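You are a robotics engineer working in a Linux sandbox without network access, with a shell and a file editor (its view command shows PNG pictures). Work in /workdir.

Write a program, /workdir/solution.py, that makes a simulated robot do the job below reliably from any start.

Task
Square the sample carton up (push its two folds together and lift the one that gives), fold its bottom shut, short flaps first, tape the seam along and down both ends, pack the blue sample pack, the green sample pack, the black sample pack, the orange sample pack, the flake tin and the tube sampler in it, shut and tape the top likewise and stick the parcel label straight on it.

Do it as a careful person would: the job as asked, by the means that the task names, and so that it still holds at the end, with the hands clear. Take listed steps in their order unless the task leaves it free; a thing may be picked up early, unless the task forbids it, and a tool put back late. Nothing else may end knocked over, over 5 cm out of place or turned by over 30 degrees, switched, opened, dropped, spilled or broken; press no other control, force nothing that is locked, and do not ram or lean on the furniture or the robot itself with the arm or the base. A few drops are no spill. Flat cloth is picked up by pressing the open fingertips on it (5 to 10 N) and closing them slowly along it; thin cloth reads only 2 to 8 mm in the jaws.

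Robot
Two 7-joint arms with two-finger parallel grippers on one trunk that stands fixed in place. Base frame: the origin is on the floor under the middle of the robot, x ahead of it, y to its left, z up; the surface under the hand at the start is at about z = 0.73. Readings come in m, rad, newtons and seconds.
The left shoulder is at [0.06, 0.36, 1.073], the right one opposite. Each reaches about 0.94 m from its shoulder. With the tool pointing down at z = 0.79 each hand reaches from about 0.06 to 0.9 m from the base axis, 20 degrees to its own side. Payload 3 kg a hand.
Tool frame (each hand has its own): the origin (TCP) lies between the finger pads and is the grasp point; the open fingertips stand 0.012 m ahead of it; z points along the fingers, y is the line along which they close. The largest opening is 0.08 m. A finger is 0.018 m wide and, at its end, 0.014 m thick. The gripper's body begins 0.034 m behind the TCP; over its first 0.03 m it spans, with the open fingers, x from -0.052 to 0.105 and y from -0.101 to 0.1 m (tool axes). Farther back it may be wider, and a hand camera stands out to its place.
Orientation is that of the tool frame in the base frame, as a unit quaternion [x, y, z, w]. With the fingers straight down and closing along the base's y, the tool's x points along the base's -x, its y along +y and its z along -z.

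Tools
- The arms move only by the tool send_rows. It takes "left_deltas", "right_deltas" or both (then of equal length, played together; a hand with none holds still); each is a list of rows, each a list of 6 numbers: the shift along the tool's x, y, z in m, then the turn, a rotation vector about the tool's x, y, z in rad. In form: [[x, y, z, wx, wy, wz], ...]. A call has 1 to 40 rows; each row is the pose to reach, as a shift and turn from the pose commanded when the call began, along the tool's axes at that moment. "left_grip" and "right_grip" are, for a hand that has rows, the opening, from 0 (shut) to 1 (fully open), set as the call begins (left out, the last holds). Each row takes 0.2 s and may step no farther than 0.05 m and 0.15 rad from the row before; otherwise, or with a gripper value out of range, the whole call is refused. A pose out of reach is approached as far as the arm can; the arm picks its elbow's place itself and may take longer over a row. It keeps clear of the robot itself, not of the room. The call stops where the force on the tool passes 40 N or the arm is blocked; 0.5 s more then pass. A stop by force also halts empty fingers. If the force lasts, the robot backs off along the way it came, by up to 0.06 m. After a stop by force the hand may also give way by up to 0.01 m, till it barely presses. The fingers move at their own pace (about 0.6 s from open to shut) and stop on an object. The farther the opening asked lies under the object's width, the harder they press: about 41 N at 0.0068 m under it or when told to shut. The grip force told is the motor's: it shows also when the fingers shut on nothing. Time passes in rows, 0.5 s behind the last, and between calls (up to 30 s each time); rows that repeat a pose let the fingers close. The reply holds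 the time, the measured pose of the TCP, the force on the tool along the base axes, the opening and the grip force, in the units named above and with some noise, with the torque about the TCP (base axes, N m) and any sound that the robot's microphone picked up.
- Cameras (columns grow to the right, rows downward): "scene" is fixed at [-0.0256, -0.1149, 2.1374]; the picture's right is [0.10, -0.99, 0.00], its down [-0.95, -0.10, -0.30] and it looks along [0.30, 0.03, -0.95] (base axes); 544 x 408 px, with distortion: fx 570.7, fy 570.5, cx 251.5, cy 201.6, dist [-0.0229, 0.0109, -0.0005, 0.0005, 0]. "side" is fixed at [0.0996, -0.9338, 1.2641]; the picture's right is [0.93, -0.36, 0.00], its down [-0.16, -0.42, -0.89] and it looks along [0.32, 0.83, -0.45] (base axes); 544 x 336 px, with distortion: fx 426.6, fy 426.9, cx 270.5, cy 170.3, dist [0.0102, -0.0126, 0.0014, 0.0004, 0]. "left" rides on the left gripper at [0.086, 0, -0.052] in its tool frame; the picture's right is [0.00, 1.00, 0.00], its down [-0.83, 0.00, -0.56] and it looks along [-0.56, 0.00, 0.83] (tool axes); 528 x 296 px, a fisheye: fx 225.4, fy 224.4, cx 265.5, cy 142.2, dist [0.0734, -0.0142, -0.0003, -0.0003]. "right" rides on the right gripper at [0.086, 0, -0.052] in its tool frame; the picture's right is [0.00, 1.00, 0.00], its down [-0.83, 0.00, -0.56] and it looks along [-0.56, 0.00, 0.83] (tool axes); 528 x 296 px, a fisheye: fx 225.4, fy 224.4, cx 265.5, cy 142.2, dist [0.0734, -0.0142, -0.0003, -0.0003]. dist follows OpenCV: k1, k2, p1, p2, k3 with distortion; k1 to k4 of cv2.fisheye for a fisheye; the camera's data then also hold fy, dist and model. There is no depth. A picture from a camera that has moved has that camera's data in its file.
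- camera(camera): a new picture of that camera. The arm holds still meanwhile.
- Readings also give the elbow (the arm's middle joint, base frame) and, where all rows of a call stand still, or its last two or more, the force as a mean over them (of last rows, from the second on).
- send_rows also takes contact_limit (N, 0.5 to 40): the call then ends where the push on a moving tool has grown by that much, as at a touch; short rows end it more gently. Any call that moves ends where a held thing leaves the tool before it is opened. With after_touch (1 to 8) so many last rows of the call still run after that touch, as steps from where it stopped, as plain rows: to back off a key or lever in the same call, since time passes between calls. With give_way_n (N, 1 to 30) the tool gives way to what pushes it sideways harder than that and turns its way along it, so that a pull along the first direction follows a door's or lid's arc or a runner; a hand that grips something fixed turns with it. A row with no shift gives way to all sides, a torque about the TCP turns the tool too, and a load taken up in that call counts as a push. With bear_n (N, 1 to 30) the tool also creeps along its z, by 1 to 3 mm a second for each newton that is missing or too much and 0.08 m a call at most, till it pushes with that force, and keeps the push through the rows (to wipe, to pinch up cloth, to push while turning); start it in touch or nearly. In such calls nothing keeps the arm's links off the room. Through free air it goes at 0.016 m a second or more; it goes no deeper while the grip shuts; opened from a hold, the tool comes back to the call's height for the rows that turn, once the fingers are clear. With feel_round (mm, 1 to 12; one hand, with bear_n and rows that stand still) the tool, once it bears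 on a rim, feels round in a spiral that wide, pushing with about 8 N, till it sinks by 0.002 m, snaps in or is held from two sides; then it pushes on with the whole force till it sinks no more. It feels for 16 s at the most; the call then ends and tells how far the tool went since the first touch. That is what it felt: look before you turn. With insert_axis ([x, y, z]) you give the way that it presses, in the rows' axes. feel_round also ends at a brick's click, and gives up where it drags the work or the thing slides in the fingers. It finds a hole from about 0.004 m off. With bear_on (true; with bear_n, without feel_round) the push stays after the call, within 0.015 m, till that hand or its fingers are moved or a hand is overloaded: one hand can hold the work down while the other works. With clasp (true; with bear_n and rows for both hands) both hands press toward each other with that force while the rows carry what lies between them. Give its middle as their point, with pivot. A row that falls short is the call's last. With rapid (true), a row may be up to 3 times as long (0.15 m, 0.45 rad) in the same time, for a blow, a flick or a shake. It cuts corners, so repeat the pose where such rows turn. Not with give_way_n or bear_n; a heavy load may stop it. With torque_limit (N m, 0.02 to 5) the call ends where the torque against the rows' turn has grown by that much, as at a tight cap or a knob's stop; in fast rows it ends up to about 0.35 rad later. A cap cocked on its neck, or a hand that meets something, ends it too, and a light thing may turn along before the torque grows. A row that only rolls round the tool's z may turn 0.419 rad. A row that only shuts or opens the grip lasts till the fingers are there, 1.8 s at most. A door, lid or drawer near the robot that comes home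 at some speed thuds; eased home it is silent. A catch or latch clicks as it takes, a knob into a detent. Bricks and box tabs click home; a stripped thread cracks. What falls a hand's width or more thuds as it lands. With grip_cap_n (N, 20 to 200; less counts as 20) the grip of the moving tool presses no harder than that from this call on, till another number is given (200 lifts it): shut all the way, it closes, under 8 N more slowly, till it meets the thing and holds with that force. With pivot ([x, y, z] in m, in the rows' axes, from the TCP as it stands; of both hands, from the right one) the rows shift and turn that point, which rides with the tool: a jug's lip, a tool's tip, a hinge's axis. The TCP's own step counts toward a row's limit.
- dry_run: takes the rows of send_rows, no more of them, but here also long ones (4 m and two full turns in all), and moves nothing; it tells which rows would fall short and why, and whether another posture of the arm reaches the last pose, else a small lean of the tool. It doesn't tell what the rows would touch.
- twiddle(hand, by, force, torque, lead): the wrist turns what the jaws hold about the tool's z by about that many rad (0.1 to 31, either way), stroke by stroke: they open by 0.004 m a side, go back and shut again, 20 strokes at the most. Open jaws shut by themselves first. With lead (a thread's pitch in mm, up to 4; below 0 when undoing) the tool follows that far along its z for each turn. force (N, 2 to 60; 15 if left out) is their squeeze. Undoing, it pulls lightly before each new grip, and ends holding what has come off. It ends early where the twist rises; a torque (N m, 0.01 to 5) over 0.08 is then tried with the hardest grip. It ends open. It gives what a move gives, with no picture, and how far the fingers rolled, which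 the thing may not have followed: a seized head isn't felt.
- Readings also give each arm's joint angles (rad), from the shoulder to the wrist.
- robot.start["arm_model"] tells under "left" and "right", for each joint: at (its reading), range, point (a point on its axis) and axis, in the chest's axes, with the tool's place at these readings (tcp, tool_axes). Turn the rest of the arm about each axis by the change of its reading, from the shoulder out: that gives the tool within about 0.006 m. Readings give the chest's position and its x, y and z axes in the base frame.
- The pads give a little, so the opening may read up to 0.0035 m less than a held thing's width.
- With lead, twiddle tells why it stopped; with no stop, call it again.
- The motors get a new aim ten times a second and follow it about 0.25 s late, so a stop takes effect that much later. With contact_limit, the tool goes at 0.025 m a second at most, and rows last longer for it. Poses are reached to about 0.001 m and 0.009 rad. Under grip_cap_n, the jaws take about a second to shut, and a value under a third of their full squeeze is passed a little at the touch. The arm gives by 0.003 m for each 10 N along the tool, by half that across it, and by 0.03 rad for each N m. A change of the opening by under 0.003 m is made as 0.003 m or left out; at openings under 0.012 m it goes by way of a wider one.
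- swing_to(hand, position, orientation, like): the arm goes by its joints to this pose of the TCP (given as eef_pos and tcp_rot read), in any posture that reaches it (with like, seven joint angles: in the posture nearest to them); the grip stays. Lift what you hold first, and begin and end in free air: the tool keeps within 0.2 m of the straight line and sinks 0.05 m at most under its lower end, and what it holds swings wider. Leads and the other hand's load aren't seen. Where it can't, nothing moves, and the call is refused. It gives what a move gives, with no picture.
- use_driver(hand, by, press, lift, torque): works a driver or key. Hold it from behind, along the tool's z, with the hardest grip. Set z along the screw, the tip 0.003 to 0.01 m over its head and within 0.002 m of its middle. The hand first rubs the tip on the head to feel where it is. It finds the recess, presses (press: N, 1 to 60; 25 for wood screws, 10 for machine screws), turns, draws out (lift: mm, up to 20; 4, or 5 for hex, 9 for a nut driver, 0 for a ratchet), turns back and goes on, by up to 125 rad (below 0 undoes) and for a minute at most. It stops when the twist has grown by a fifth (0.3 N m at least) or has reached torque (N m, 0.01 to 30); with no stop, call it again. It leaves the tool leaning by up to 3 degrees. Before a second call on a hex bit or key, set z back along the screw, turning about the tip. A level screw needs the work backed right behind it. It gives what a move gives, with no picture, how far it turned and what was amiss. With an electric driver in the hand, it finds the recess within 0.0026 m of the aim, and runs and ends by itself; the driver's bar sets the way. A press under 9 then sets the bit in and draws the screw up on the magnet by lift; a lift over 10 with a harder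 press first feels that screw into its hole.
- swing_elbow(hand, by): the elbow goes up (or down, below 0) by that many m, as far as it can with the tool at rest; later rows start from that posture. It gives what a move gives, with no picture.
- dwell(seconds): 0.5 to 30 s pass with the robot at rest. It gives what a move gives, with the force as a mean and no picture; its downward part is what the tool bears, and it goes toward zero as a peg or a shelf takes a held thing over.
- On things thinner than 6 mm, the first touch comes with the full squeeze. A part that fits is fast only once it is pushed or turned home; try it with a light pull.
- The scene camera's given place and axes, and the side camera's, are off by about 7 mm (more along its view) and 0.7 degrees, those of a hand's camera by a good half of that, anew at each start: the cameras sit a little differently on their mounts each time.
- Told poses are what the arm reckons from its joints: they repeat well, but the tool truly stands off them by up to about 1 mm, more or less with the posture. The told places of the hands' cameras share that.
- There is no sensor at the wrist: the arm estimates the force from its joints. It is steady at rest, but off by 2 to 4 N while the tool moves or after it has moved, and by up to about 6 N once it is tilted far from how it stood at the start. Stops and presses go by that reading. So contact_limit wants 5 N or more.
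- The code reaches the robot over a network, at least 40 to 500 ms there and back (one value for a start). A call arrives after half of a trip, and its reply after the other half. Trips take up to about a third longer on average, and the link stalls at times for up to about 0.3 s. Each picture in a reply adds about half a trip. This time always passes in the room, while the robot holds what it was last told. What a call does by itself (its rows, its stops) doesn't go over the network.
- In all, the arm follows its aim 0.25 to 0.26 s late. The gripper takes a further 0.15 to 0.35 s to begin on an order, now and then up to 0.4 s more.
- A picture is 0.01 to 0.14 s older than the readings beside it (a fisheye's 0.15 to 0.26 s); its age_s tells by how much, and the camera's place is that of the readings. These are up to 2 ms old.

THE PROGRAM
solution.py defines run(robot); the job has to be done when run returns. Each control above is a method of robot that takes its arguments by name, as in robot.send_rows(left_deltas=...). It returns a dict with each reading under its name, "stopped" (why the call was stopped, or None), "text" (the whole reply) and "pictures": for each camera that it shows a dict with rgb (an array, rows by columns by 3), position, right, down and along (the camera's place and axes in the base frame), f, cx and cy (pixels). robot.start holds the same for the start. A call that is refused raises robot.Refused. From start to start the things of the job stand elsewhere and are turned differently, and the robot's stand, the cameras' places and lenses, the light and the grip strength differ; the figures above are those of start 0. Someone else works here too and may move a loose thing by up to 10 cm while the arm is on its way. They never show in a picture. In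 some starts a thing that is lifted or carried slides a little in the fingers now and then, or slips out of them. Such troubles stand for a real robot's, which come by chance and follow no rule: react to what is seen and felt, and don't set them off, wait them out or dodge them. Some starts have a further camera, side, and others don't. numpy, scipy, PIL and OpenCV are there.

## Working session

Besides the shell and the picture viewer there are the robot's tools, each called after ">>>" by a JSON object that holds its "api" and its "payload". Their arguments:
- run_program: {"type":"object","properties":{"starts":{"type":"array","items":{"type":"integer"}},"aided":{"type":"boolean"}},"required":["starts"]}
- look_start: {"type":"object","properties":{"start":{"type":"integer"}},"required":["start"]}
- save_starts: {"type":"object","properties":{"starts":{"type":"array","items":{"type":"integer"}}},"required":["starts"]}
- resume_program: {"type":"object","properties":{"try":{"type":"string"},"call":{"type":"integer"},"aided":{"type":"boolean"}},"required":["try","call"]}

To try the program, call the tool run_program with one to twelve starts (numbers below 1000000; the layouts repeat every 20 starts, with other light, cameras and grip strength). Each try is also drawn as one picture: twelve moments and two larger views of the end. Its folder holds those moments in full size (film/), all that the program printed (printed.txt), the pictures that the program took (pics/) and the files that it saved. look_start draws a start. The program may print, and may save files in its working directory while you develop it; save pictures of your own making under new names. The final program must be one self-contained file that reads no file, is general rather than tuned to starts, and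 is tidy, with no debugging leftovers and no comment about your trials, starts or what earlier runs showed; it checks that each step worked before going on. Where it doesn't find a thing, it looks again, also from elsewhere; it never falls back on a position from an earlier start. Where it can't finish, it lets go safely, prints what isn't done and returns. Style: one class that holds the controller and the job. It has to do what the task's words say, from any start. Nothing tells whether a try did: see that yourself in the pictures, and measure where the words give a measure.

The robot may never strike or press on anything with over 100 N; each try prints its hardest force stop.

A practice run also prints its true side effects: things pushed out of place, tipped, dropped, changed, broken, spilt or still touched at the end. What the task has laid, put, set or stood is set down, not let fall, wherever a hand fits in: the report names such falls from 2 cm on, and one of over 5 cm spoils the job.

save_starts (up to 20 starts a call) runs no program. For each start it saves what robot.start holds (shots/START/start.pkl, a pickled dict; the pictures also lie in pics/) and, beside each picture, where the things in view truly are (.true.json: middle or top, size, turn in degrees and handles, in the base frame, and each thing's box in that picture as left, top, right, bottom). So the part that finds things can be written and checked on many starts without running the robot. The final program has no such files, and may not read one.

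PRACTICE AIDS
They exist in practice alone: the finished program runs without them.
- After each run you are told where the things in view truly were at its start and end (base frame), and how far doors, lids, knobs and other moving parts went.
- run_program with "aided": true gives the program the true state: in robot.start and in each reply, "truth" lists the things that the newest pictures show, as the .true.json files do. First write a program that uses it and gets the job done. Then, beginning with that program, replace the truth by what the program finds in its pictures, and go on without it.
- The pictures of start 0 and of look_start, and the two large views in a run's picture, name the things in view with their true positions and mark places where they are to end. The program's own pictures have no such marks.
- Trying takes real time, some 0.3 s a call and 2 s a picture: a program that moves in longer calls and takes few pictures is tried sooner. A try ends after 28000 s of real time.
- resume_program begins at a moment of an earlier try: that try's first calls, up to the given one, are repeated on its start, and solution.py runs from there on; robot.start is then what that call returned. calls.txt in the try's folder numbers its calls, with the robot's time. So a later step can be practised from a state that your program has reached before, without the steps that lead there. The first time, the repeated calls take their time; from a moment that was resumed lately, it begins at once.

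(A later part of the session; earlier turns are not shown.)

```bash
cd /workdir; cat src/p4b_tape.py
```

```text
    # ------------------------------------------------------------------ taping

    def see_gun(self):
        """Look at the tape gun from over its handle, and from farther off if it is not there. Gives its place."""
        for _ in range(4):
            known = self.places['gun']
            self.approach({'right': raised('right', gun_grip(known), 0.13, 0.05)}, 0.048)
            place = self.find_gun([self.picture('right')], known, 0.13)
            if place is None:
                views = self.look({'right': gun_grip(known)[0]}, (180, 150, 210), 0, 0.45)
                place = self.find_gun(views, known, 0.35)
                if place is None and self.gun_out and (handle := self.find_upturned_gun(views, known, 0.35)) is not None:
                    self.tumble_gun(handle)
            if place is not None:
                self.places['gun'] = place
                self.mark_gun()
                if np.linalg.norm(gun_grip(place)[0] - gun_grip(known)[0]) < 0.015:
                    return place
        raise RuntimeError('the tape gun was not found')

    def tumble_gun(self, handle):
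        """Turn the upturned gun over. It is held loosely, so that it swivels between the fingers."""
        self.things.pop('gun', None)
        goals = self.places['gun home'] + np.outer((0, 0.05, 0.1, 0.15), X)
        goal, *hold = self.rank(partial(tumbling_plan, handle), product(goals, HANDS[::-1], (-1, 1)), 0.3)[0]
        (hand, way), = self.approach(tumbling_plan(handle, goal, *hold), 0.07).items()
        if self.move({hand: way[1:2]}, step=0.005, contact_limit=8) or self.squeeze(hand, 0.018) < 0.02:
            raise RuntimeError('the tape gun was not caught')
        self.move({hand: way[2:]}, step=0.012, turn=0.08, rest=1)
        self.places['gun'] = goal
        self.squeeze(hand, 0.048)
        self.shift(hand, Z * 0.08)

    def close_on_gun(self, way):
        self.move({'right': way[:1]}, step=0.015, rest=1)
        if self.move({'right': way[1:]}, step=0.005, contact_limit=8) or abs(self.squeeze('right', 0) - 0.022) > 0.004:
            raise RuntimeError('the tape gun was not caught')

    def best_for_gun(self, places):
        """The first of the places where the hand fits over the gun's handle, or else the roomiest."""
        def clears_feeder(place):
            at, axes = gun_grip(place)
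            return (distances(at + HAND_BALLS[:, :3] @ axes.T, self.things['feeder']) - HAND_BALLS[:, 3])[3:].min() > 0.002

        del self.things['gun']
        best, = self.rank(lambda place: {'right': gun_taking(place)}, zip([*filter(clears_feeder, places)] or places), 0.4, -9)[0]
        self.mark_gun()
        return best

    def draw_gun(self, place, goal):
        """Draw the tape gun over the table by the top of its handle."""
        way = self.begin(lambda pitch: {'right': [gun_nip(spot, pitch, height) for spot, height in ((place, 0.035), (place, 0), (goal, 0), (goal, 0.05))]},
                         zip((0, 20)), enough=0.3)['right']
        self.close_on_gun(way[:2])
        self.move({'right': way[2:3]}, step=0.005, turn=0.04, rest=1)
        self.places['gun'] = goal
        self.squeeze('right', 0.048)
        self.move({'right': way[3:]})

    def take_gun(self):
        """Take the tape gun by its handle and lift it. Its home is where it lay, or as near to that as the hand fits in."""
        place = self.see_gun()
        if self.off_gun(self.carton) < -0.03 and not self.gun_out:
            raise RuntimeError('the tape gun lies too near the carton')
        if np.linalg.norm(place[:2] - self.places.get('gun home', 0 * X)[:2]) > 0.02 and not self.gun_out:
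            self.places['gun home'] = self.best_for_gun(place + GUN_SHIFTS)
        if self.best_for_gun([place, self.places['gun home']]) is not place:
            self.draw_gun(place, self.places['gun home'])
            place = self.see_gun()
        self.close_on_gun(gun_taking(place))
        self.held['right'], self.gun_out = 'gun', True
        del self.things['gun']
        self.move({'right': raised('right', gun_grip(place), 0.05)}, step=0.01)
        self.move({'right': raised('right', gun_grip(place), 0.1, 0.2, 0.35)}, step=0.03)

    def see_droop(self):
        """In a weak grip the gun's nose sinks. Its handle then comes nearer to the camera and looks wider."""
        view, (place, axes) = self.picture('right'), self.pose('right')
        lines = place + np.array([[[back, aside, 0] for aside in np.arange(-0.05, 0.05, 0.0005)] for back in (0.045, 0.06)]) @ axes.T
        width = 0.0005 * self.sample(self.red(view), self.project(view, lines)).sum(1).min()
        if width < 0.015:
            del self.held['right']
            raise RuntimeError('the tape gun is not in the hand')
        self.note('droop', width, 31 * (1 - 0.027 / width))
        self.seat = carried(SEAT, GRIP, spin(Y, -31 * (1 - 0.027 / width)), 0) if width > 0.03 else SEAT

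    def put_gun_back(self):
        """Lay the tape gun at its home, unless it is there. If it has slipped out of the hand, fetch it first."""
        if not self.gun_out:
            return
        if 'right' not in self.held:
            self.take_gun()
        way = raised('right', gun_grip(self.places['gun home']), 0.35, 0.2, 0.1, 0.03, 0.005, -0.002)
        self.approach({'right': way[:3]})
        self.move({'right': way[1:4]}, step=0.02, rest=2)
        self.move({'right': way[4:]}, step=0.0016, contact_limit=7)
        self.release('right', 0.048)
        self.shift('right', heading(self.places['gun home'][2]) * -0.005)
        self.shift('right', Z * 0.045)
        self.places['gun'], self.gun_out = self.places['gun home'], False
        self.mark_gun()

    def lean_on(self, plan, holds):
        """The left hand goes over the carton, to come down in one of the ways that leave room for the gun. Gives the low pose."""
        return self.begin(lambda *hold: {'left': plan(*hold)['left'][:2]}, self.rank(plan, holds), 0.078)['left'][1]

    def hold_shut(self, low, angles):
        """The left fingers follow the long flaps down through these angles: fingers that slid on them would drag the carton."""
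        for angle in np.radians(angles):
            width = WIDTH - 2 * (0.068 * np.sin(angle) - CARD * np.cos(angle))
            self.move({'left': [shifted(low, Z * (0.068 * np.cos(angle) - 0.002))]}, width, 0.015)
        self.bear('left', 22)

    def see_seam(self):
        """Tell from the left hand's picture, as it holds the flaps shut, just where the seam runs."""
        views = [self.picture('left')]
        self.expect(slice(4, 8), 90)
        rim, along, across = self.carton_axes()
        ends, part = np.array(list(product(np.arange(-0.015, 0.0151, 0.0005), repeat=2))), np.linspace(0, 1, 45)[:, None]
        lines = rim + Z * CARD + along * (part - 0.5) * 0.21 + across * (ends @ np.c_[1 - part, part].T)[..., None]
        light = self.values_at(views, lambda view: view['light'] - cv2.blur(view['light'], (9, 9)), lines)[0].mean(1)
        near, far = ends[light.argmin()]
        self.note('seam', self.carton, near, far, light.min())
        if light.min() < -0.06:
            self.carton[:3] += (*across[:2] * (near + far) / 2, np.degrees((far - near) / 0.21))
        self.note('seam', self.carton)

    def stand_back(self, away):
        self.move({'left': leaving(self.aim['left'], away)})
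        self.park('left')

    def roll(self, points, step=0.006, leg=None, sound='rip'):
        """Take the gun through points of its stroke. A leg of the taping counts as done once its sound is heard."""
        rim, along, _ = self.carton_axes()
        self.sounds = ''
        self.move({'right': stroke(rim, along, points, self.seat)}, step=step, turn=0.04)
        if sound in self.sounds:
            self.untaped.discard(leg)
        return sound in self.sounds

    def feel_roller(self):
        """Touch a flap beside the seam with the roller, to learn how far it stands out of the hand."""
        rim, along, across = self.carton_axes()
        high, low = stroke(rim - across * 0.045, along, [(0.095, 0.034, 80), (0.095, -0.006, 80)], self.seat)
        self.move({'right': [shifted(high, Z * 0.03), high]}, step=0.02, rest=3)
        free = self.force('right')[2]
        if not self.move({'right': [low]}, step=0.002, contact_limit=6):
            raise RuntimeError('the roller did not meet the carton')
        height = self.pose('right')[0][2] - low[0][2] - 0.006 + (self.force('right')[2] - free) * 0.00005
        self.note('roller', height - CARD - 0.0125)
        self.seat = shifted(self.seat, X * (CARD + 0.0125 - height))
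        self.roll([(0.12, 0.04, 85), (0.155, 0.03, 88)], 0.02)

    def roll_on_wall(self, points, leg):
        """Come up to an end wall, press on it and roll along it. Till the tape is heard to run, go again a little deeper."""
        for deeper in (0, 0.004, 0.004):
            if deeper:
                self.roll([(points[0][0], *points[-1][1:])])
                self.carton[:2] -= heading(self.carton[2])[:2] * np.sign(points[0][0]) * deeper
            self.roll(points[:1], 0.012)
            self.roll(points[1:2], 0.004)
            self.roll(points[2:], 0.006, leg)
            if leg not in self.untaped:
                return

    def turn_round(self):
        """Slide the carton round by half a turn, so that its near end becomes the far one."""
        def has_room(goal):
            return min(self.clearance(placed(FOOTPRINT, place)).min() for place in slide_places(self.carton, goal)[1:]) > 0.012

        def build(goal, hold, flip):
            return work_plan(self.carton[RIM], slide_places(self.carton, goal), hold, flip)

        for _ in range(7):
            if self.face_carton():
                return
            goals = filter(has_room, self.carton[:3] + CARTON_SHIFTS + Z * 45)
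            self.work(TOP_HOLDS, goal=self.rank(build, product(goals, TOP_HOLDS, (0, 180)), 0.4)[0][0])
        raise RuntimeError('the carton did not turn round')

    def slide_for_taping(self):
        """Slide the carton to where the gun's stroke is within reach. Gives the gun's pitch at the near end.

        There the wall pries the gun out of the jaws: the weaker they are, the flatter it is held, as far as there is room.
        """
        def margin(place):
            return min(self.off_gun(place), 0.001 * (56 - place[2]))

        flattest = np.interp(self.strength, (22, 25, 29), (17, 24, 38)) if 'near end' in self.untaped else 38
        for pitch in (*np.arange(flattest, 35, 7), 38):
            stages = partial(taping_stages, self.carton[RIM], pitch)
            with suppress(OutOfReach):
                self.choose_place(partial(self.rate_places, stages, laden=True), self.carton[:3], margin, most=-0.1)
                break
        self.note('pitch', flattest, pitch)
        self.slide_for(stages, TOP_HOLDS, margin, True)
        return pitch

    def tape_seam(self):
        """Run the tape up the far end, along the seam and down the near end while the left hand steadies the carton."""
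        if self.untaped - {'cut'} == {'near end'}:
            self.turn_round()
        pitch = self.slide_for_taping()
        self.take_gun()
        rim, along, across = self.carton_axes()
        self.approach(whole_stroke(rim, along, pitch))
        self.see_droop()
        low = self.lean_on(partial(far_end_plan, rim, along), FAR_END_HOLDS)
        self.confirm_carton(['left'])
        self.hold_shut(low, range(40, 90, 8))
        self.see_seam()
        self.feel_roller()
        self.roll_on_wall(FAR_END[1:4], 'far end')
        self.roll(FAR_END[4:7], 0.003)
        self.roll(FAR_END[7:])
        self.stand_back(across - along * 0.7)
        self.roll(SEAM, 0.006, 'seam')
        self.hold_shut(self.lean_on(partial(near_end_plan, *self.carton_axes()[:2], pitch), NEAR_END_HOLDS), (60, 88))
        self.roll(NEAR_EDGE, 0.003)
        self.roll_on_wall(near_end(pitch), 'near end')
        for point in CUT:
            if self.roll([point], 0.006, 'cut', 'snap'):
                break
        for point, step in zip(GUN_AWAY, (0.01, 0.025)):
            self.roll([point], step, 'cut', 'snap')
        self.stand_back(across)
        self.put_gun_back()
        self.see_carton()

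    def sees_tape(self):
        """Whether the last views show the tape along the seam: where it does not gleam, it is less blue than the card."""
        rim, along, across = self.carton_axes()
        grid = rim + Z * CARD + along * np.linspace(-0.1, 0.1, 21)[:, None, None] + across * vec(-0.05, -0.01, 0.01, 0.05)[:, None]
        tints = [self.sample(view['hue'][..., 1], self.project(view, grid)) @ (0.5, -0.5, -0.5, 0.5) for view in self.views]
        self.note('tape', np.max(tints, 0).round(2))
        return np.percentile(np.max(tints, 0), 70) > 0.15

    def is_taped(self):
        return not self.untaped and self.sees_tape()

    # ------------------------------------------------------------------ turning over

    def turn_over(self):
        """Slide the carton round till its long walls face the hands, clasp it between them and roll it over."""
        self.slide_for(turning_stages, TOP_HOLDS, lambda place: 31 - abs(place[2]))
        foot, _, across = axes_at(self.carton, 0)
        plan, clasp = turn_over_plan(foot, across * np.sign(across[1])), dict(bear_n=10, clasp=True)
        self.approach(plan, 0.056)
        self.confirm_carton(HANDS)
        self.move(portion(plan, 1, 3), step=0.02)
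        self.move(portion(plan, 3, 4), step=0.004, rest=10, **clasp)
        self.carry(portion(plan, 3, 5), step=0.006, **clasp)
        self.carry(portion(plan, 4, -3), step=0.015, turn=0.08, **clasp)
        self.move(portion(plan, -3, -2), step=0.005, rest=1, **clasp)
        self.move(portion(plan, -2, -1), step=0.01)
        self.move(portion(plan, -1))
        self.see_carton()
        if not self.sees_tape():
            self.carton[4:] = 0, 0, 0, 0, LOW_RIM
            self.untaped = set(LEGS)
```

```bash
cd /workdir; sed -n '/==== 6/,$p' runs/089_start154/log.txt | cut -c1-220 | head -70
```

```text
==== 6 taping the bottom
places 209 [ 0.4517  0.0131 40.    ] 0.617
pitch 19.8 19.8
places 209 [ 0.4517  0.0131 40.    ] 0.617
rank ((slice(5, 8, 2), 0.072, [(0.085, 0.12, 15), (0.085, 0.065, 15), (0.085, 0.009, 15), (0.085, 0.006, 15), (0.085, 0.004, 15), (0.085, 0.002, 15)], [(0.085, 0.1, 15)]), 0) [ 0.6664  0.5157 -1.6499 -1.7946]
rank (0,) [ 0.6664 -1.7946]
#129 305s glide<approach<begin  l p[ 0.4909 -0.0241  1.0427] F[-1.3 -1.6  1.9] o0.0717 r p[ 0.3174 -0.0558  1.043 ] F[-1.3 -2.   0.3] o0.0717 
elbow [[ 0.37  -0.609  0.564  2.723  0.209  0.759  0.548]] [[ 0.6762 -0.5387  0.2492  2.726  -0.0666  0.747   0.7562]]
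#130 307s lift_elbows<glide<approach  r p[ 0.3178 -0.0559  1.0429] F[-0.9 -2.1  0.8] o0.0717 
elbow [ 0.668 -0.539  0.255  2.726 -0.059  0.745  0.745]
#131 307s picture<confirm_carton<work left 
#132 307s picture<confirm_carton<work right 
carton [ 0.4045 -0.0393 10.889  88.3995 46.0393 80.9868 43.5889 87.9483  0.1815] 0.55
carton [ 0.4073 -0.036  11.2342 89.0741 43.9385 84.6114 45.745  82.0025  0.1815] 0.669
#133 310s work<slide_for<slide_for_taping  l p[ 0.4912 -0.0222  0.9891] F[ 0.  -0.6  1.5] o0.0717 r p[ 0.3178 -0.0556  0.9891] F[-2.  -1.7  0.4] o0.0717 
#134 312s work<slide_for<slide_for_taping  l p[ 0.4911 -0.0228  0.9278] F[-2.  -3.3  5.2] o0.0711 r p[ 0.3179 -0.055   0.9278] F[ 0.4 -0.8  8.3] o0.0708 
      T bB=90 fB=90 lB=90 rB=90 c=[0.392,0.041,0.861],-169.0,90
#135 314s work<slide_for<slide_for_taping  
#136 318s work<slide_for<slide_for_taping  l p[0.5196 0.0683 0.9278] F[ 2.4 -3.5  5.5] o0.0711 r p[ 0.3841 -0.0431  0.9276] F[-7.5 -0.7  8.8] o0.0714 
      T c=[0.403,0.076,0.861],-141.0,90 in=[0.454,0.012,0.906]
#137 319s work<slide_for<slide_for_taping  l p[0.5191 0.0697 1.0237] F[ 0.1 -0.9 -0.1] o0.0717 r p[ 0.3842 -0.0442  1.0238] F[-1.9 -1.2 -0.7] o0.0717 
      T bB=48 fB=47 lB=87 rB=87 c=[0.402,0.076,0.861],-140.0,90 in=[0.454,0.013,0.906]
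rank (120,) [ 1.      1.      1.     -1.4969]
#138 322s glide<approach<begin  l p[0.388  0.1234 1.1176] F[ 2.9 -0.5  1.8] o0.0798 r p[ 0.3879 -0.0973  1.1166] F[-2.5 -0.2  0.2] o0.0798 
#139 322s picture<look<see_carton left 
#140 322s picture<look<see_carton right 
carton [ 0.4523  0.0132 39.5496 90.2179 47.8372 66.9257 48.9796 90.1263  0.1815] 0.693
carton [ 0.3795 -0.0381 12.9429 88.9507 31.4004 80.9868 34.6928 79.307   0.1815] 0.069 [ 0.4524  0.0133 39.5055 90.3728 49.3257 66.7383 48.8724 90.2524  0.1815] 0.69
places 209 [ 0.4523  0.0132 39.5496] 0.887
#141 327s glide<park<approach  l p[0.4229 0.4998 1.0994] F[ 0.2 -2.7  0.2] o0.0798 
#142 330s glide<approach<see_gun  r p[ 0.4619 -0.3136  0.8876] F[-1.9 -0.3 -0.1] o0.0477 
      T bT=-1
#143 330s picture<see_gun<take_gun right 
gun [ 0.5209 -0.3066  6.0995] 0.833 0.958
#144 332s glide<approach<see_gun  r p[ 0.4551 -0.3396  0.8865] F[-1.7  0.3 -0.4] o0.0477 
#145 332s picture<see_gun<take_gun right 
gun [ 0.5215 -0.3063  5.9875] 0.818 0.917
rank (array([ 0.5215, -0.2663,  5.9875]),) [-0.0483 -0.166  -0.1657 -0.166 ]
rank (array([ 0.5215, -0.2663,  5.9875]),) [-0.0483 -0.166 ]
rank (0,) [0.4667 0.328 ]
#146 334s glide<approach<begin  r p[ 0.4355 -0.341   0.8113] F[-3.2  0.   0.5] o0.0477 
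#147 335s close_on_gun<draw_gun<take_gun  r p[ 0.4364 -0.3413  0.8109] F[-3.  -0.3 -0.1] o0.0477 
#148 337s close_on_gun<draw_gun<take_gun  r p[ 0.4365 -0.3416  0.7757] F[-2.1 -1.6 -0.9] o0.0477 
#149 340s squeeze<close_on_gun<draw_gun  r p[ 0.4369 -0.3415  0.776 ] F[-1.8 -0.4 -1.1] o0.0219 
#150 342s draw_gun<take_gun<tape_seam  r p[ 0.4363 -0.3022  0.7759] F[-2.4 -1.9  0.2] o0.0219 
#151 345s squeeze<draw_gun<take_gun  r p[ 0.4362 -0.3022  0.7759] F[-2.9 -1.6  0.1] o0.0480 
#152 346s draw_gun<take_gun<tape_seam  r p[ 0.4366 -0.3017  0.8257] F[-3.4 -0.5 -0.1] o0.0480 
#153 347s glide<approach<see_gun  r p[ 0.457  -0.3003  0.887 ] F[-1.8 -1.4 -0.8] o0.0480 
#154 347s picture<see_gun<take_gun right 
gun [ 0.5212 -0.2667  5.5584] 0.817 0.875
#155 350s close_on_gun<take_gun<tape_seam  r p[ 0.4472 -0.2992  0.7987] F[-3.2 -0.4 -0.5] o0.0480 
#156 352s close_on_gun<take_gun<tape_seam  r p[ 0.4472 -0.2997  0.7693] F[-2.9 -1.   1.8] o0.0480 stopped in row 8 (right hand): the force on the tool passed its limit at 40 N (the readings are from after the stop); the 
TROUBLE taping the bottom the tape gun was not caught
#157 355s back_off<back_off  l p[0.4223 0.5076 1.1751] F[ 0.1 -2.5 -0.1] o0.0798 
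#158 358s back_off<back_off  r p[ 0.4473 -0.3074  0.8439] F[ 0.  -0.7 -0.2] o0.0630 
#159 359s glide<park<back_off  l p[0.4188 0.5    1.1002] F[-0.6 -0.9  1.2] o0.0798 
#160 361s glide<rise<park  r p[ 0.4477 -0.3094  1.0794] F[-1.6 -2.   0. ] o0.0630 
#161 363s glide<park<back_off  r p[ 0.4198 -0.4998  1.0995] F[-1.8 -2.8 -0.1] o0.0630 
elbow [[ 0.218 -0.604 -0.52   2.501 -0.3    1.199 -0.115]] [[-0.1475 -0.5325 -0.2025  2.5112 -0.1035  1.1585 -0.2868]]
#162 364s lift_elbows<glide<park  r p[ 0.4201 -0.4991  1.1001] F[-1.6 -2.8  0.8] o0.0630 
elbow [-0.119 -0.536 -0.225  2.51  -0.12   1.161 -0.269]
rank (120,) [ 1.      1.      1.     -1.4969]
#163 368s glide<approach<begin  l p[0.3898 0.1238 1.1163] F[-0.2  0.2 -0.8] o0.0798 r p[ 0.3914 -0.0964  1.1152] F[-2.2 -2.2  0.6] o0.0798 
#164 368s picture<look<see_carton left 
#165 368s picture<look<see_carton right 
carton [ 0.4526  0.013  39.4303 90.1838 49.8041 65.0625 48.4701 90.2941  0.1815] 0.72
NOT WORKED taping the bottom
places 244 [ 0.4517  0.0131 40.    ] 0.617
pitch 20.267 20.267
places 244 [ 0.4526  0.013  39.4303] 0.727
```

```bash
cd /workdir; grep -n -i "gun_grip\|def gun_taking\|def gun_nip\|GUN_SHIFTS\|HAND_BALLS\|feeder\|^GRIP\|^SEAT" src/* | cut -c1-230; grep -n "^gun \|feeder\|^label\|stopped\|^rank (array" runs/089_start154/log.txt | cut -c1-200 | head -50
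```

```text
src/p0_head.py:25:FEEDER = 0.075
src/p0_head.py:32:SEAT = (GRIP, np.diag([-1.0, 1, -1]))
src/p0_head.py:35:GUN_SHIFTS = 0.01 * np.array(sorted(((x, y, 0) for x in range(5) for y in range(-2, 5) if np.hypot(x, y) <= 4), key=np.linalg.norm))
src/p0_head.py:85:HAND_BALLS = np.array([[-0.08, 0.026, 0, 0.06], [-0.175, -0.02, 0, 0.04], [0.1, 0, 0, 0.02]]
src/p0_head.py:92:LADEN = np.r_[HAND_BALLS[:, 3], ARM_BALLS[:, 2], 0.07, 0.095]
src/p0b_ways.py:136:def gun_grip(place, seat=SEAT):
src/p0b_ways.py:142:def gun_taking(place):
src/p0b_ways.py:144:    return [shifted(gun_grip(place), Z * height - heading(place[2]) * back) for height, back in ((0.042, 0.009), (0, 0.009), (0, 0))]
src/p0b_ways.py:147:def gun_nip(place, pitch, height=0):
src/p0b_ways.py:150:    return at_tips(gun_grip(place)[0] - forward * 0.02 + Z * (0.007 + height), lean(forward, pitch, -forward))
src/p0b_ways.py:278:    end = vec(*place[:2], TABLE + FEEDER) - forward * LABEL[0] / 2
src/p1_move.py:97:        return np.concatenate([at[:, None] + HAND_BALLS[:, :3] @ turned.transpose(0, 2, 1), np.stack(links, 1)], 1)
src/p3_find.py:114:    def find_label(self, views, around, reach, height=FEEDER, yaw=0):
src/p4_job.py:31:                           feeder=flat_blocks(TABLE, (0.14, 0.12, FEEDER))(*(label + heading(label[2]) * 0.02)),
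src/p4b_tape.py:7:            self.approach({'right': raised('right', gun_grip(known), 0.13, 0.05)}, 0.048)
src/p4b_tape.py:10:                views = self.look({'right': gun_grip(known)[0]}, (180, 150, 210), 0, 0.45)
src/p4b_tape.py:17:                if np.linalg.norm(gun_grip(place)[0] - gun_grip(known)[0]) < 0.015:
src/p4b_tape.py:41:        def clears_feeder(place):
src/p4b_tape.py:42:            at, axes = gun_grip(place)
src/p4b_tape.py:43:            return (distances(at + HAND_BALLS[:, :3] @ axes.T, self.things['feeder']) - HAND_BALLS[:, 3])[3:].min() > 0.002
src/p4b_tape.py:46:        best, = self.rank(lambda place: {'right': gun_taking(place)}, zip([*filter(clears_feeder, places)] or places), 0.4, -9)[0]
src/p4b_tape.py:66:            self.places['gun home'] = self.best_for_gun(place + GUN_SHIFTS)
src/p4b_tape.py:73:        self.move({'right': raised('right', gun_grip(place), 0.05)}, step=0.01)
src/p4b_tape.py:74:        self.move({'right': raised('right', gun_grip(place), 0.1, 0.2, 0.35)}, step=0.03)
src/p4b_tape.py:93:        way = raised('right', gun_grip(self.places['gun home']), 0.35, 0.2, 0.1, 0.03, 0.005, -0.002)
src/p4c_pack.py:118:        """Look at the label on its feeder, pinch its free end and peel it off."""
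src/p4c_pack.py:120:            around = vec(*self.places['label'][:2], TABLE + FEEDER)
19:gun [ 0.5262 -0.2805  5.732 ] 0.832 0.851
20:label [ 0.4517 -0.4486  0.5257] 0.902 0.683
24:rank (array([  0.4246,   0.0297, 249.7519,   2.    ]), 'right', 12) [0.536  0.3403 0.3372 0.3361]
46:rank (array([  0.4278,   0.0309, 252.29  ,   2.    ]), 'right', 12) [ 0.5376  0.3707 -2.5472 -3.9038]
58:#28 54s square_up  r p[ 0.3785 -0.1269  0.9041] F[-4.5 -7.3  7.9] o0.0000 stopped in row 5 (right hand): the force on the tool passed its limit at 41 N (the readings are from after the stop); the c
78:#39 77s overbend<square_up  l p[0.4544 0.0854 0.8969] F[-0.5  0.   3.1] o0.0639 stopped in row 2 (left hand): the force on the tool passed its limit at 40 N (the readings are from after the stop); 
80:TROUBLE squaring the carton up stopped in row 2 (left hand): the force on the tool passed its limit at 40 N (the readings are from after the stop); the commanded pose is now the measured one
106:rank (array([  0.4208,  -0.0028, 253.1348,  54.2927]), 'right', 12) [ 0.2819  0.2819 -3.7923 -3.7923]
119:#58 114s square_up  r p[ 0.376  -0.1571  0.9053] F[-3.6 -1.4  1.4] o0.0000 stopped in row 5 (right hand): the force on the tool changed by as much as was asked; the commanded pose now lies on the 
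304:gun [ 0.5209 -0.3066  6.0995] 0.833 0.958
307:gun [ 0.5215 -0.3063  5.9875] 0.818 0.917
308:rank (array([ 0.5215, -0.2663,  5.9875]),) [-0.0483 -0.166  -0.1657 -0.166 ]
309:rank (array([ 0.5215, -0.2663,  5.9875]),) [-0.0483 -0.166 ]
320:gun [ 0.5212 -0.2667  5.5584] 0.817 0.875
322:#156 352s close_on_gun<take_gun<tape_seam  r p[ 0.4472 -0.2997  0.7693] F[-2.9 -1.   1.8] o0.0480 stopped in row 8 (right hand): the force on the tool passed its limit at 40 N (the readings are fr
344:gun [ 0.5209 -0.2665  5.5263] 0.812 0.944
345:rank (array([ 0.5209, -0.2665,  5.5263]),) [-0.0403 -0.0482]
347:#170 381s close_on_gun<take_gun<tape_seam  r p[ 0.4468 -0.2996  0.7693] F[-2.  -1.5 -0.1] o0.0480 stopped in row 9 (right hand): the force on the tool changed by as much as was asked; the commande
366:gun [ 0.5215 -0.2667  5.5731] 0.821 0.877
367:rank (array([ 0.5215, -0.2667,  5.5731]),) [-0.0467 -0.0482]
369:#183 410s close_on_gun<take_gun<tape_seam  r p[ 0.4463 -0.3007  0.7697] F[-0.9 -2.7  0.3] o0.0480 stopped in row 8 (right hand): the force on the tool passed its limit at 40 N (the readings are fr
388:gun [ 0.5213 -0.2664  5.6436] 0.813 0.903
389:rank (array([ 0.5213, -0.2664,  5.6436]),) [-0.0405 -0.048 ]
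391:#196 438s close_on_gun<take_gun<tape_seam  r p[ 0.448  -0.2988  0.7696] F[-2.8 -1.2  0.4] o0.0480 stopped in row 8 (right hand): the force on the tool passed its limit at 40 N (the readings are fr
410:gun [ 0.5215 -0.2664  5.5948] 0.813 0.901
411:rank (array([ 0.5215, -0.2664,  5.5948]),) [-0.0389 -0.048 ]
413:#209 467s close_on_gun<take_gun<tape_seam  r p[ 0.4483 -0.2993  0.77  ] F[-1.6 -1.   0.4] o0.0480 stopped in row 8 (right hand): the force on the tool passed its limit at 40 N (the readings are fr
432:gun [ 0.521  -0.2667  5.5801] 0.819 0.903
433:rank (array([ 0.521 , -0.2667,  5.5801]),) [-0.0455 -0.048 ]
435:#222 498s close_on_gun<take_gun<tape_seam  r p[ 0.4474 -0.2997  0.769 ] F[-2.6 -1.   1.9] o0.0480 stopped in row 9 (right hand): the force on the tool passed its limit at 40 N (the readings are fr
```

```bash
cd /workdir; cat src/p0_head.py; grep -n "^gun \|feeder\|^label\|stopped\|^rank (array" runs/089_start155/log.txt | cut -c1-200 | head -30
```

```text
"""Set up, pack, tape and label the sample carton with two arms and their hand cameras."""
import re
from collections import Counter
from contextlib import suppress
from functools import partial
from itertools import pairwise, product
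from operator import itemgetter

import cv2
import numpy as np
from scipy.spatial.transform import Rotation

X, Y, Z = np.eye(3)
HANDS = ('left', 'right')
OUTWARD = {'left': Y, 'right': -Y}
OTHER = {'left': 'right', 'right': 'left'}
SHOULDERS = {hand: (0.06, 0, 1.073) + OUTWARD[hand] * 0.36 for hand in HANDS}
SHOULDER_GIRTH = 0.135

# Sizes of the things of the job, in metres.
TABLE = 0.73
CLEAR = 1.08
LENGTH, WIDTH, WALL, FLAP, CARD = 0.23, 0.16, 0.101, 0.08, 0.0033
BOARD = (0.33, 0.22, 0.011)
FEEDER = 0.075
LABEL = (0.114, 0.076)
PACK = (0.103, 0.056, 0.023)

# The tape gun as it lies, from the middle of its handle (x forward, y toward its roll), and that point's height.
DISC, ROLLER, GRIP = np.array([[0.1305, 0.026, 0], [0.234, -0.033, 0], [0.062, 0, -0.002]])
GUN_LEVEL, HANDLE = 0.759, (0.1265, 0.0217, 0.026)
SEAT = (GRIP, np.diag([-1.0, 1, -1]))

# Ways to shift the gun a little, the least first, where the hand does not fit over its handle.
GUN_SHIFTS = 0.01 * np.array(sorted(((x, y, 0) for x in range(5) for y in range(-2, 5) if np.hypot(x, y) <= 4), key=np.linalg.norm))

# Ways to shift one of the goods, the least first, where the fingers do not fit in beside it.
GOODS_SHIFTS = 0.006 * np.array(sorted(product(range(-8, 9), range(-8, 9), [0]), key=np.linalg.norm))

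# Ways to shift the standing carton as it is turned round, the least first.
CARTON_SHIFTS = 0.025 * np.array(sorted(product(range(-3, 4), range(-3, 4), [0]), key=np.linalg.norm))

# Heights over the table: the rim of the carton standing on its flaps and on its bottom, and where it is clasped.
HIGH_RIM, LOW_RIM, CLASP = 0.1815, 0.104, 0.121
BITE = 0.012

# What is known of the carton: x, y, its turn and its corner's angle; once it stands, also its upper flaps' angles and its rim's height.
CORNER, LONG, SHORT, RIM = 3, slice(4, 8, 2), slice(5, 8, 2), 8

# Ways to slide the flat carton, the shortest first; where the fingers go at its folds, and its outline.
SLIDES = sorted(product(np.r_[-0.05:0.02:0.005, 0.02:0.09:0.02], np.arange(-6, 7) * 0.015, range(-30, 31, 10)),
                key=lambda slide: np.linalg.norm(np.multiply(slide, (1, 1, 0.002))))
FINGER_ROOM = np.r_[np.linspace((-0.137, -0.045, 0), (-0.137, 0.045, 0), 9), np.linspace((0.298, -0.016, 0), (0.298, 0.016, 0), 4)]
FLAT_ROOM = np.array([*FINGER_ROOM, *product(np.linspace(-0.112, 0.262, 20), np.linspace(-0.13, 0.13, 9), [0])])

# Round the standing carton: its walls, and the tips of its spread flaps.
FOOTPRINT = np.array([*product(np.linspace(-0.118, 0.118, 9), np.linspace(-0.083, 0.083, 7), [0])])
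WINGS = np.array([*product((-0.115, 0.115), (-0.15, 0.15), [0]), *product((-0.185, 0.185), (-0.08, 0.08), [0])])

# Ways to lean on the carton: the turn from the seam, the lean and the camera's side.
FAR_END_HOLDS = [(180, 12, 1), (180, 12, -1), (180, 0, 1), (180, 0, -1), (180, 25, -1)]
NEAR_END_HOLDS = list(product((90, 45), (25,), (1, -1)))
FOLDS = list(product((-1, 1), (1, -1), HANDS))
ENDS = {'far end', 'near end'}
LEGS = ENDS | {'seam', 'cut'}
LABEL_ROLLS, LABEL_ASIDE, LAYS = (0, 15, 30, 40), 0.04, list(product((1, -1), (-1, 1)))
LABEL_OPENINGS = np.linspace(0.014, 0.056, 6)
PINCHES = list(product(HANDS[::-1], (0, 25, -25), (1, -1)))

# Colours as log(red / green), log(blue / green) and log(green), taken from those of the table top.
CARD_HUE, WHITE_HUE = (0.32, -0.19), (0.16, 0.06)
PAINTS = {'table': (0, 0, -0.1), 'card': (0.35, -0.17, 0), 'shaded card': (0.35, -0.1, -1), 'white': (0.18, 0.09, 0.55),
          'blue': (-0.13, 0.56, -0.3), 'green': (-0.36, -0.1, 0), 'black': (0.18, 0.14, -0.75), 'orange': (0.75, -0.55, 0),
          'wine': (0.88, 0.14, -0.5)}

# The goods: name, size, the paint that marks each besides white, the least share of its top in this paint, and how far it is squeezed.
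GOODS = (*((f'{paint} sample pack', PACK, paint, 0.25, 0.0035) for paint in ('blue', 'green', 'black', 'orange')),
         ('flake tin', (0.08, 0.056, 0.024), 'white', 0.7, 0.0035), ('tube sampler', (0.106, 0.045, 0.033), 'wine', 0.12, 0.002))

# Tool frame: the fingertips' lead over the TCP, the wrist's distance behind it, the hand camera's place and line of sight.
TIP, WRIST = 0.012, 0.207
EYE, SIGHT = np.array([0.086, 0.0, -0.052]), np.array([-0.56, 0.0, 0.828])

# Balls that fill the held gun and the hand (place in the tool frame, radius) and the forearm (back from the wrist, inward, radius).
HAND_BALLS = np.array([[-0.08, 0.026, 0, 0.06], [-0.175, -0.02, 0, 0.04], [0.1, 0, 0, 0.02]]
                      + [[0, y, -0.057, 0.023] for y in np.linspace(-0.08, 0.08, 7)]
                      + [[0, y, -0.085, 0.028] for y in np.linspace(-0.072, 0.072, 5)]
                      + [[-0.033, 0, -0.066, 0.022], [0.092, 0, -0.069, 0.022], [0, 0, -0.14, 0.048], [0, 0, -0.19, 0.05],
                         [0, 0, -0.24, 0.052]])
ARM_BALLS = np.array([[0, 0, 0.062], [0, 0.075, 0.055], [0.07, 0.085, 0.05], [0.13, 0.06, 0.055], [0.2, 0.02, 0.085],
                      [0.28, 0, 0.085]])
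LADEN = np.r_[HAND_BALLS[:, 3], ARM_BALLS[:, 2], 0.07, 0.095]
BARE = np.r_[-1, -1, -1, LADEN[3:]]
BOWS = np.array([0 * Z, Z, -X, X, Y, -Y, Z - X, Z + X, -1.5 * X]) * 0.15
SEEDS = np.array([[0, 0.2, 0, 2.2, twist, 1, roll] for twist in (-1.5, 0, 1.5) for roll in (-2.6, -0.8, 1)])


def vec(*values):
    return np.array(values, float)


def unit(v):
    return v / np.linalg.norm(v, axis=-1, keepdims=True)


def heading(degrees):
    return vec(np.cos(np.radians(degrees)), np.sin(np.radians(degrees)), 0)


def wrap(angle, period=360):
    return (angle + period / 2) % period - period / 2


def spin(axis, degrees):
    return Rotation.from_rotvec(unit(axis) * np.radians(degrees)).as_matrix()


def rotvec(matrix):
    return Rotation.from_matrix(matrix).as_rotvec()


def frame(z, x):
    """Axes with the given z, and x as near to the given one as can be."""
    z = unit(z)
    x = unit(x - z * (x @ z))
    return np.column_stack([x, np.cross(z, x), z])


def lean(toward, degrees, camera):
    """A tool that points down, its wrist leaning to one side, its camera on the given side."""
    angle = np.radians(degrees)
    return frame(-Z * np.cos(angle) - toward * np.sin(angle), camera)


def at_tips(point, axes):
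    return point - axes[:, 2] * TIP, axes


def shifted(pose, shift):
    return pose[0] + shift, pose[1]


def mismatch(one, other):
    """How far two poses differ, in place and in turn."""
    return np.linalg.norm(one[0] - other[0]) + 0.1 * np.linalg.norm(one[1] - other[1])


def carried(pose, pivot, turn, shift):
    """A pose that is turned about a point and then shifted."""
    return pivot + shift + turn @ (pose[0] - pivot), turn @ pose[1]


def raised(hand, pose, *heights):
    """Poses so much higher, and so much farther out that the wrist keeps its distance from the shoulder."""
    way = []
    for height in heights:
        wrist = pose[0] + Z * height - pose[1][:, 2] * WRIST - SHOULDERS[hand]
        lack = np.sqrt(max(0.325 ** 2 - wrist[2] ** 2, 0)) - np.hypot(*wrist[:2])
        way.append(shifted(pose, Z * height + unit(wrist * (1, 1, 0)) * np.clip(lack, 0, max(height, 0) / 2)))
    return way


def filled(plan, step, turn):
    """A plan with so many poses put in between that no hand steps or turns by more than given."""
    rows = {hand: [] for hand in plan}
    for starts, ends in pairwise(zip(*plan.values())):
        legs = [(end[0] - start[0], rotvec(end[1] @ start[1].T)) for start, end in zip(starts, ends)]
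        count = 1 + int(max(max(np.linalg.norm(shift) / step, np.linalg.norm(twist) / turn) for shift, twist in legs))
        for hand, start, (shift, twist) in zip(plan, starts, legs):
            rows[hand] += [carried(start, start[0], Rotation.from_rotvec(twist * part).as_matrix(), shift * part)
                           for part in np.arange(1, count + 1) / count]
    return rows


def portion(plan, first, last=None):
    return {hand: way[first:last] for hand, way in plan.items()}


def joined(*plans):
    return {hand: [pose for plan in plans for pose in plan[hand]] for hand in plans[0]}


def viewpoint(target, azimuth, tilt, distance):
    """A hand whose camera looks at the target from one side; at a tilt of -34 it looks straight down."""
    axes = lean(heading(azimuth), tilt, heading(azimuth))
    return target - axes @ (SIGHT * distance + EYE), axes


def axes_at(place, height):
    """The point at a height over a place (x, y, turn), and the directions along and across it."""
    return vec(*place[:2], TABLE + height), heading(place[2]), heading(place[2] + 90)


def placed(points, place):
    """Points round a thing that lies at a place, just so high over the table that they meet what stands on it."""
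    return vec(*place[:2], TABLE + 0.024) + points @ spin(Z, -place[2])


def block(middle, axes, size):
    """A box as five rows: its middle, its three axes and its half sizes."""
    return np.array([middle, *axes, np.asarray(size) / 2])


def level_block(x, y, yaw, foot, size):
    along = heading(yaw)
    return block(vec(x, y, foot + size[2] / 2), (along, np.cross(Z, along), Z), size)


def carton_blocks(middle, along, across, up, corner, upper, lower):
    """The walls and flaps of the carton. Flap angles go round from the long side at -across."""
    slant = along * np.cos(np.radians(corner)) + across * np.sin(np.radians(corner))
    square = across * np.cos(np.radians(corner)) - along * np.sin(np.radians(corner))
    sides = ((along, -across, -slant * WIDTH, LENGTH), (slant, -square, along * LENGTH, WIDTH),
             (along, across, slant * WIDTH, LENGTH), (slant, square, -along * LENGTH, WIDTH))
    blocks = []
    for (run, out, offset, length), *angles in zip(sides, upper, lower):
        centre = middle + offset / 2
        blocks.append(block(centre + out * CARD / 2, (run, out, up), (length + CARD, CARD, WALL)))
        hinge = WALL / 2 - (CARD if length == WIDTH else 0)
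        for end, angle in zip((up, -up), np.radians(angles)):
            reach = end * np.cos(angle) - out * np.sin(angle)
            face = out * np.cos(angle) + end * np.sin(angle)
            blocks.append(block(centre + end * hinge + reach * FLAP / 2 + face * CARD / 2,
                                (run, face, reach), (length - CARD, CARD, FLAP)))
    return np.array(blocks)


def carton_shape(x, y, yaw, corner, *standing):
    """The carton lying on its long wall, whose middle is at x, y, or standing there."""
    along, across, angle = heading(yaw), heading(yaw + 90), np.radians(corner)
    if standing:
        *flaps, rim = standing
        return carton_blocks(vec(x, y, TABLE + rim - WALL / 2), along, across, Z, corner, flaps, [90 * (rim < WALL + FLAP / 2)] * 4)
    middle = vec(x, y, TABLE + CARD) + (along * np.cos(angle) + Z * np.sin(angle)) * WIDTH / 2
    return carton_blocks(middle, along, Z, across, corner, [0] * 4, [0] * 4)


def flat_blocks(foot, size):
    """The shape of a box of this size that lies at x, y with some turn."""
    return lambda x, y, yaw: level_block(x, y, yaw, foot, size)[None]


def gun_blocks(x, y, yaw):
    """The red parts of the tape gun as it lies: its handle, and the disc at x, y on its roll."""
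    handle = vec(x, y, 0) - spin(Z, yaw) @ (DISC - (0.007, 0, 0))
    return np.array([level_block(*handle[:2], yaw, GUN_LEVEL - 0.013, HANDLE)]
                    + [level_block(x, y, turn, GUN_LEVEL + 0.021, (0.07, 0.0139, 0.002)) for turn in np.arange(8) * 22.5])


def leaflet_blocks(x, y, yaw, depth=0.002):
    """The leaflet, which leans back from its foot at x, y, and so much of the room behind it."""
    up = Z * np.cos(np.radians(27)) + heading(yaw) * np.sin(np.radians(27))
    back = np.cross(heading(yaw + 90), up)
    return block(vec(x, y, TABLE) + up * 0.1485 + back * depth / 2, (heading(yaw + 90), back, up), (0.42, depth, 0.297))[None]


def distances(points, blocks):
    """How far each point is from the nearest of the blocks."""
    beyond = np.abs(np.einsum('bij,...bj->...bi', blocks[:, 1:4], points[..., None, :] - blocks[:, 0])) - blocks[:, 4]
    return np.linalg.norm(np.maximum(beyond, 0), axis=-1).min(-1)


def meets(eye, rays, blocks):
    """Which of the rays from the eye meet any of the blocks."""
    start = np.einsum('bij,bj->bi', blocks[:, 1:4], eye - blocks[:, 0])
    step = np.einsum('bij,nj->nbi', blocks[:, 1:4], rays) + 1e-12
    one, other = (-blocks[:, 4] - start) / step, (blocks[:, 4] - start) / step
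    enter, leave = np.minimum(one, other).max(2), np.maximum(one, other).min(2)
    return ((enter < leave) & (leave > 0)).any(1)


18:gun [ 0.5431 -0.236  -3.2117] 0.832 0.75
19:label [ 0.4942 -0.4139  0.3416] 0.904 0.757
23:rank (array([  0.5093,   0.0965, 260.4737,   2.    ]), 'right', -12) [0.5824 0.6139 0.5771 0.4371]
46:rank (array([  0.5088,   0.0971, 261.189 ,   2.    ]), 'right', -12) [ 0.5841 -0.383  -3.5093 -3.5878]
58:#28 54s square_up  r p[ 0.4844 -0.0661  0.8589] F[-0.7 -3.8  2.8] o0.0000 stopped in row 24 (right hand): the force on the tool changed by as much as was asked; the commanded pose now lies on the r
249:gun [ 0.5384 -0.2384 -4.4299] 0.834 0.971
250:rank (array([ 0.5384, -0.2284, -4.4299]),) [0.429  0.4271 0.5906 0.6233]
251:rank (array([ 0.5384, -0.2284, -4.4299]),) [0.429]
262:gun [ 0.5374 -0.2327 -3.4915] 0.826 0.971
264:#123 297s close_on_gun<take_gun<tape_seam  r p[ 0.4609 -0.2551  0.7569] F[-2.   1.3  0.3] o0.0477 stopped in row 11 (right hand): the force on the tool changed by as much as was asked; the command
283:gun [ 0.5372 -0.2333 -3.5676] 0.817 0.985
284:rank (array([ 0.5384, -0.2284, -4.4299]),) [0.429]
295:gun [ 0.5386 -0.2319 -4.0049] 0.828 0.971
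297:#145 340s close_on_gun<take_gun<tape_seam  r p[ 0.4628 -0.2527  0.757 ] F[0.6 0.8 0.7] o0.0480 stopped in row 11 (right hand): the force on the tool changed by as much as was asked; the commanded 
316:gun [ 0.5385 -0.2319 -3.8875] 0.822 0.986
317:rank (array([ 0.5384, -0.2284, -4.4299]),) [0.429]
328:gun [ 0.5377 -0.2314 -4.0277] 0.821 0.985
330:#167 385s close_on_gun<take_gun<tape_seam  r p[ 0.4629 -0.252   0.7566] F[-1.3  1.9 -2. ] o0.0480 stopped in row 11 (right hand): the force on the tool changed by as much as was asked; the command
349:gun [ 0.5384 -0.2315 -3.9117] 0.83 0.971
350:rank (array([ 0.5384, -0.2284, -4.4299]),) [0.429]
361:gun [ 0.5378 -0.2333 -4.0677] 0.822 0.957
363:#189 429s close_on_gun<take_gun<tape_seam  r p[ 0.4624 -0.2548  0.7566] F[0.3 0.6 0.4] o0.0480 stopped in row 11 (right hand): the force on the tool changed by as much as was asked; the commanded 
382:gun [ 0.5378 -0.2334 -4.07  ] 0.826 0.971
383:rank (array([ 0.5384, -0.2284, -4.4299]),) [0.429]
394:gun [ 0.5388 -0.232  -3.9596] 0.825 0.971
396:#211 473s close_on_gun<take_gun<tape_seam  r p[ 0.4626 -0.2529  0.7561] F[-0.8 -0.4  0.3] o0.0480 stopped in row 11 (right hand): the force on the tool changed by as much as was asked; the command
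415:gun [ 0.5387 -0.2316 -3.8435] 0.827 0.943
416:rank (array([ 0.5384, -0.2284, -4.4299]),) [0.429]
427:gun [ 0.5385 -0.2318 -4.0145] 0.829 0.971
429:#233 517s close_on_gun<take_gun<tape_seam  r p[ 0.4645 -0.2534  0.757 ] F[-2.6  0.9 -0.2] o0.0480 stopped in row 11 (right hand): the force on the tool changed by as much as was asked; the command
```

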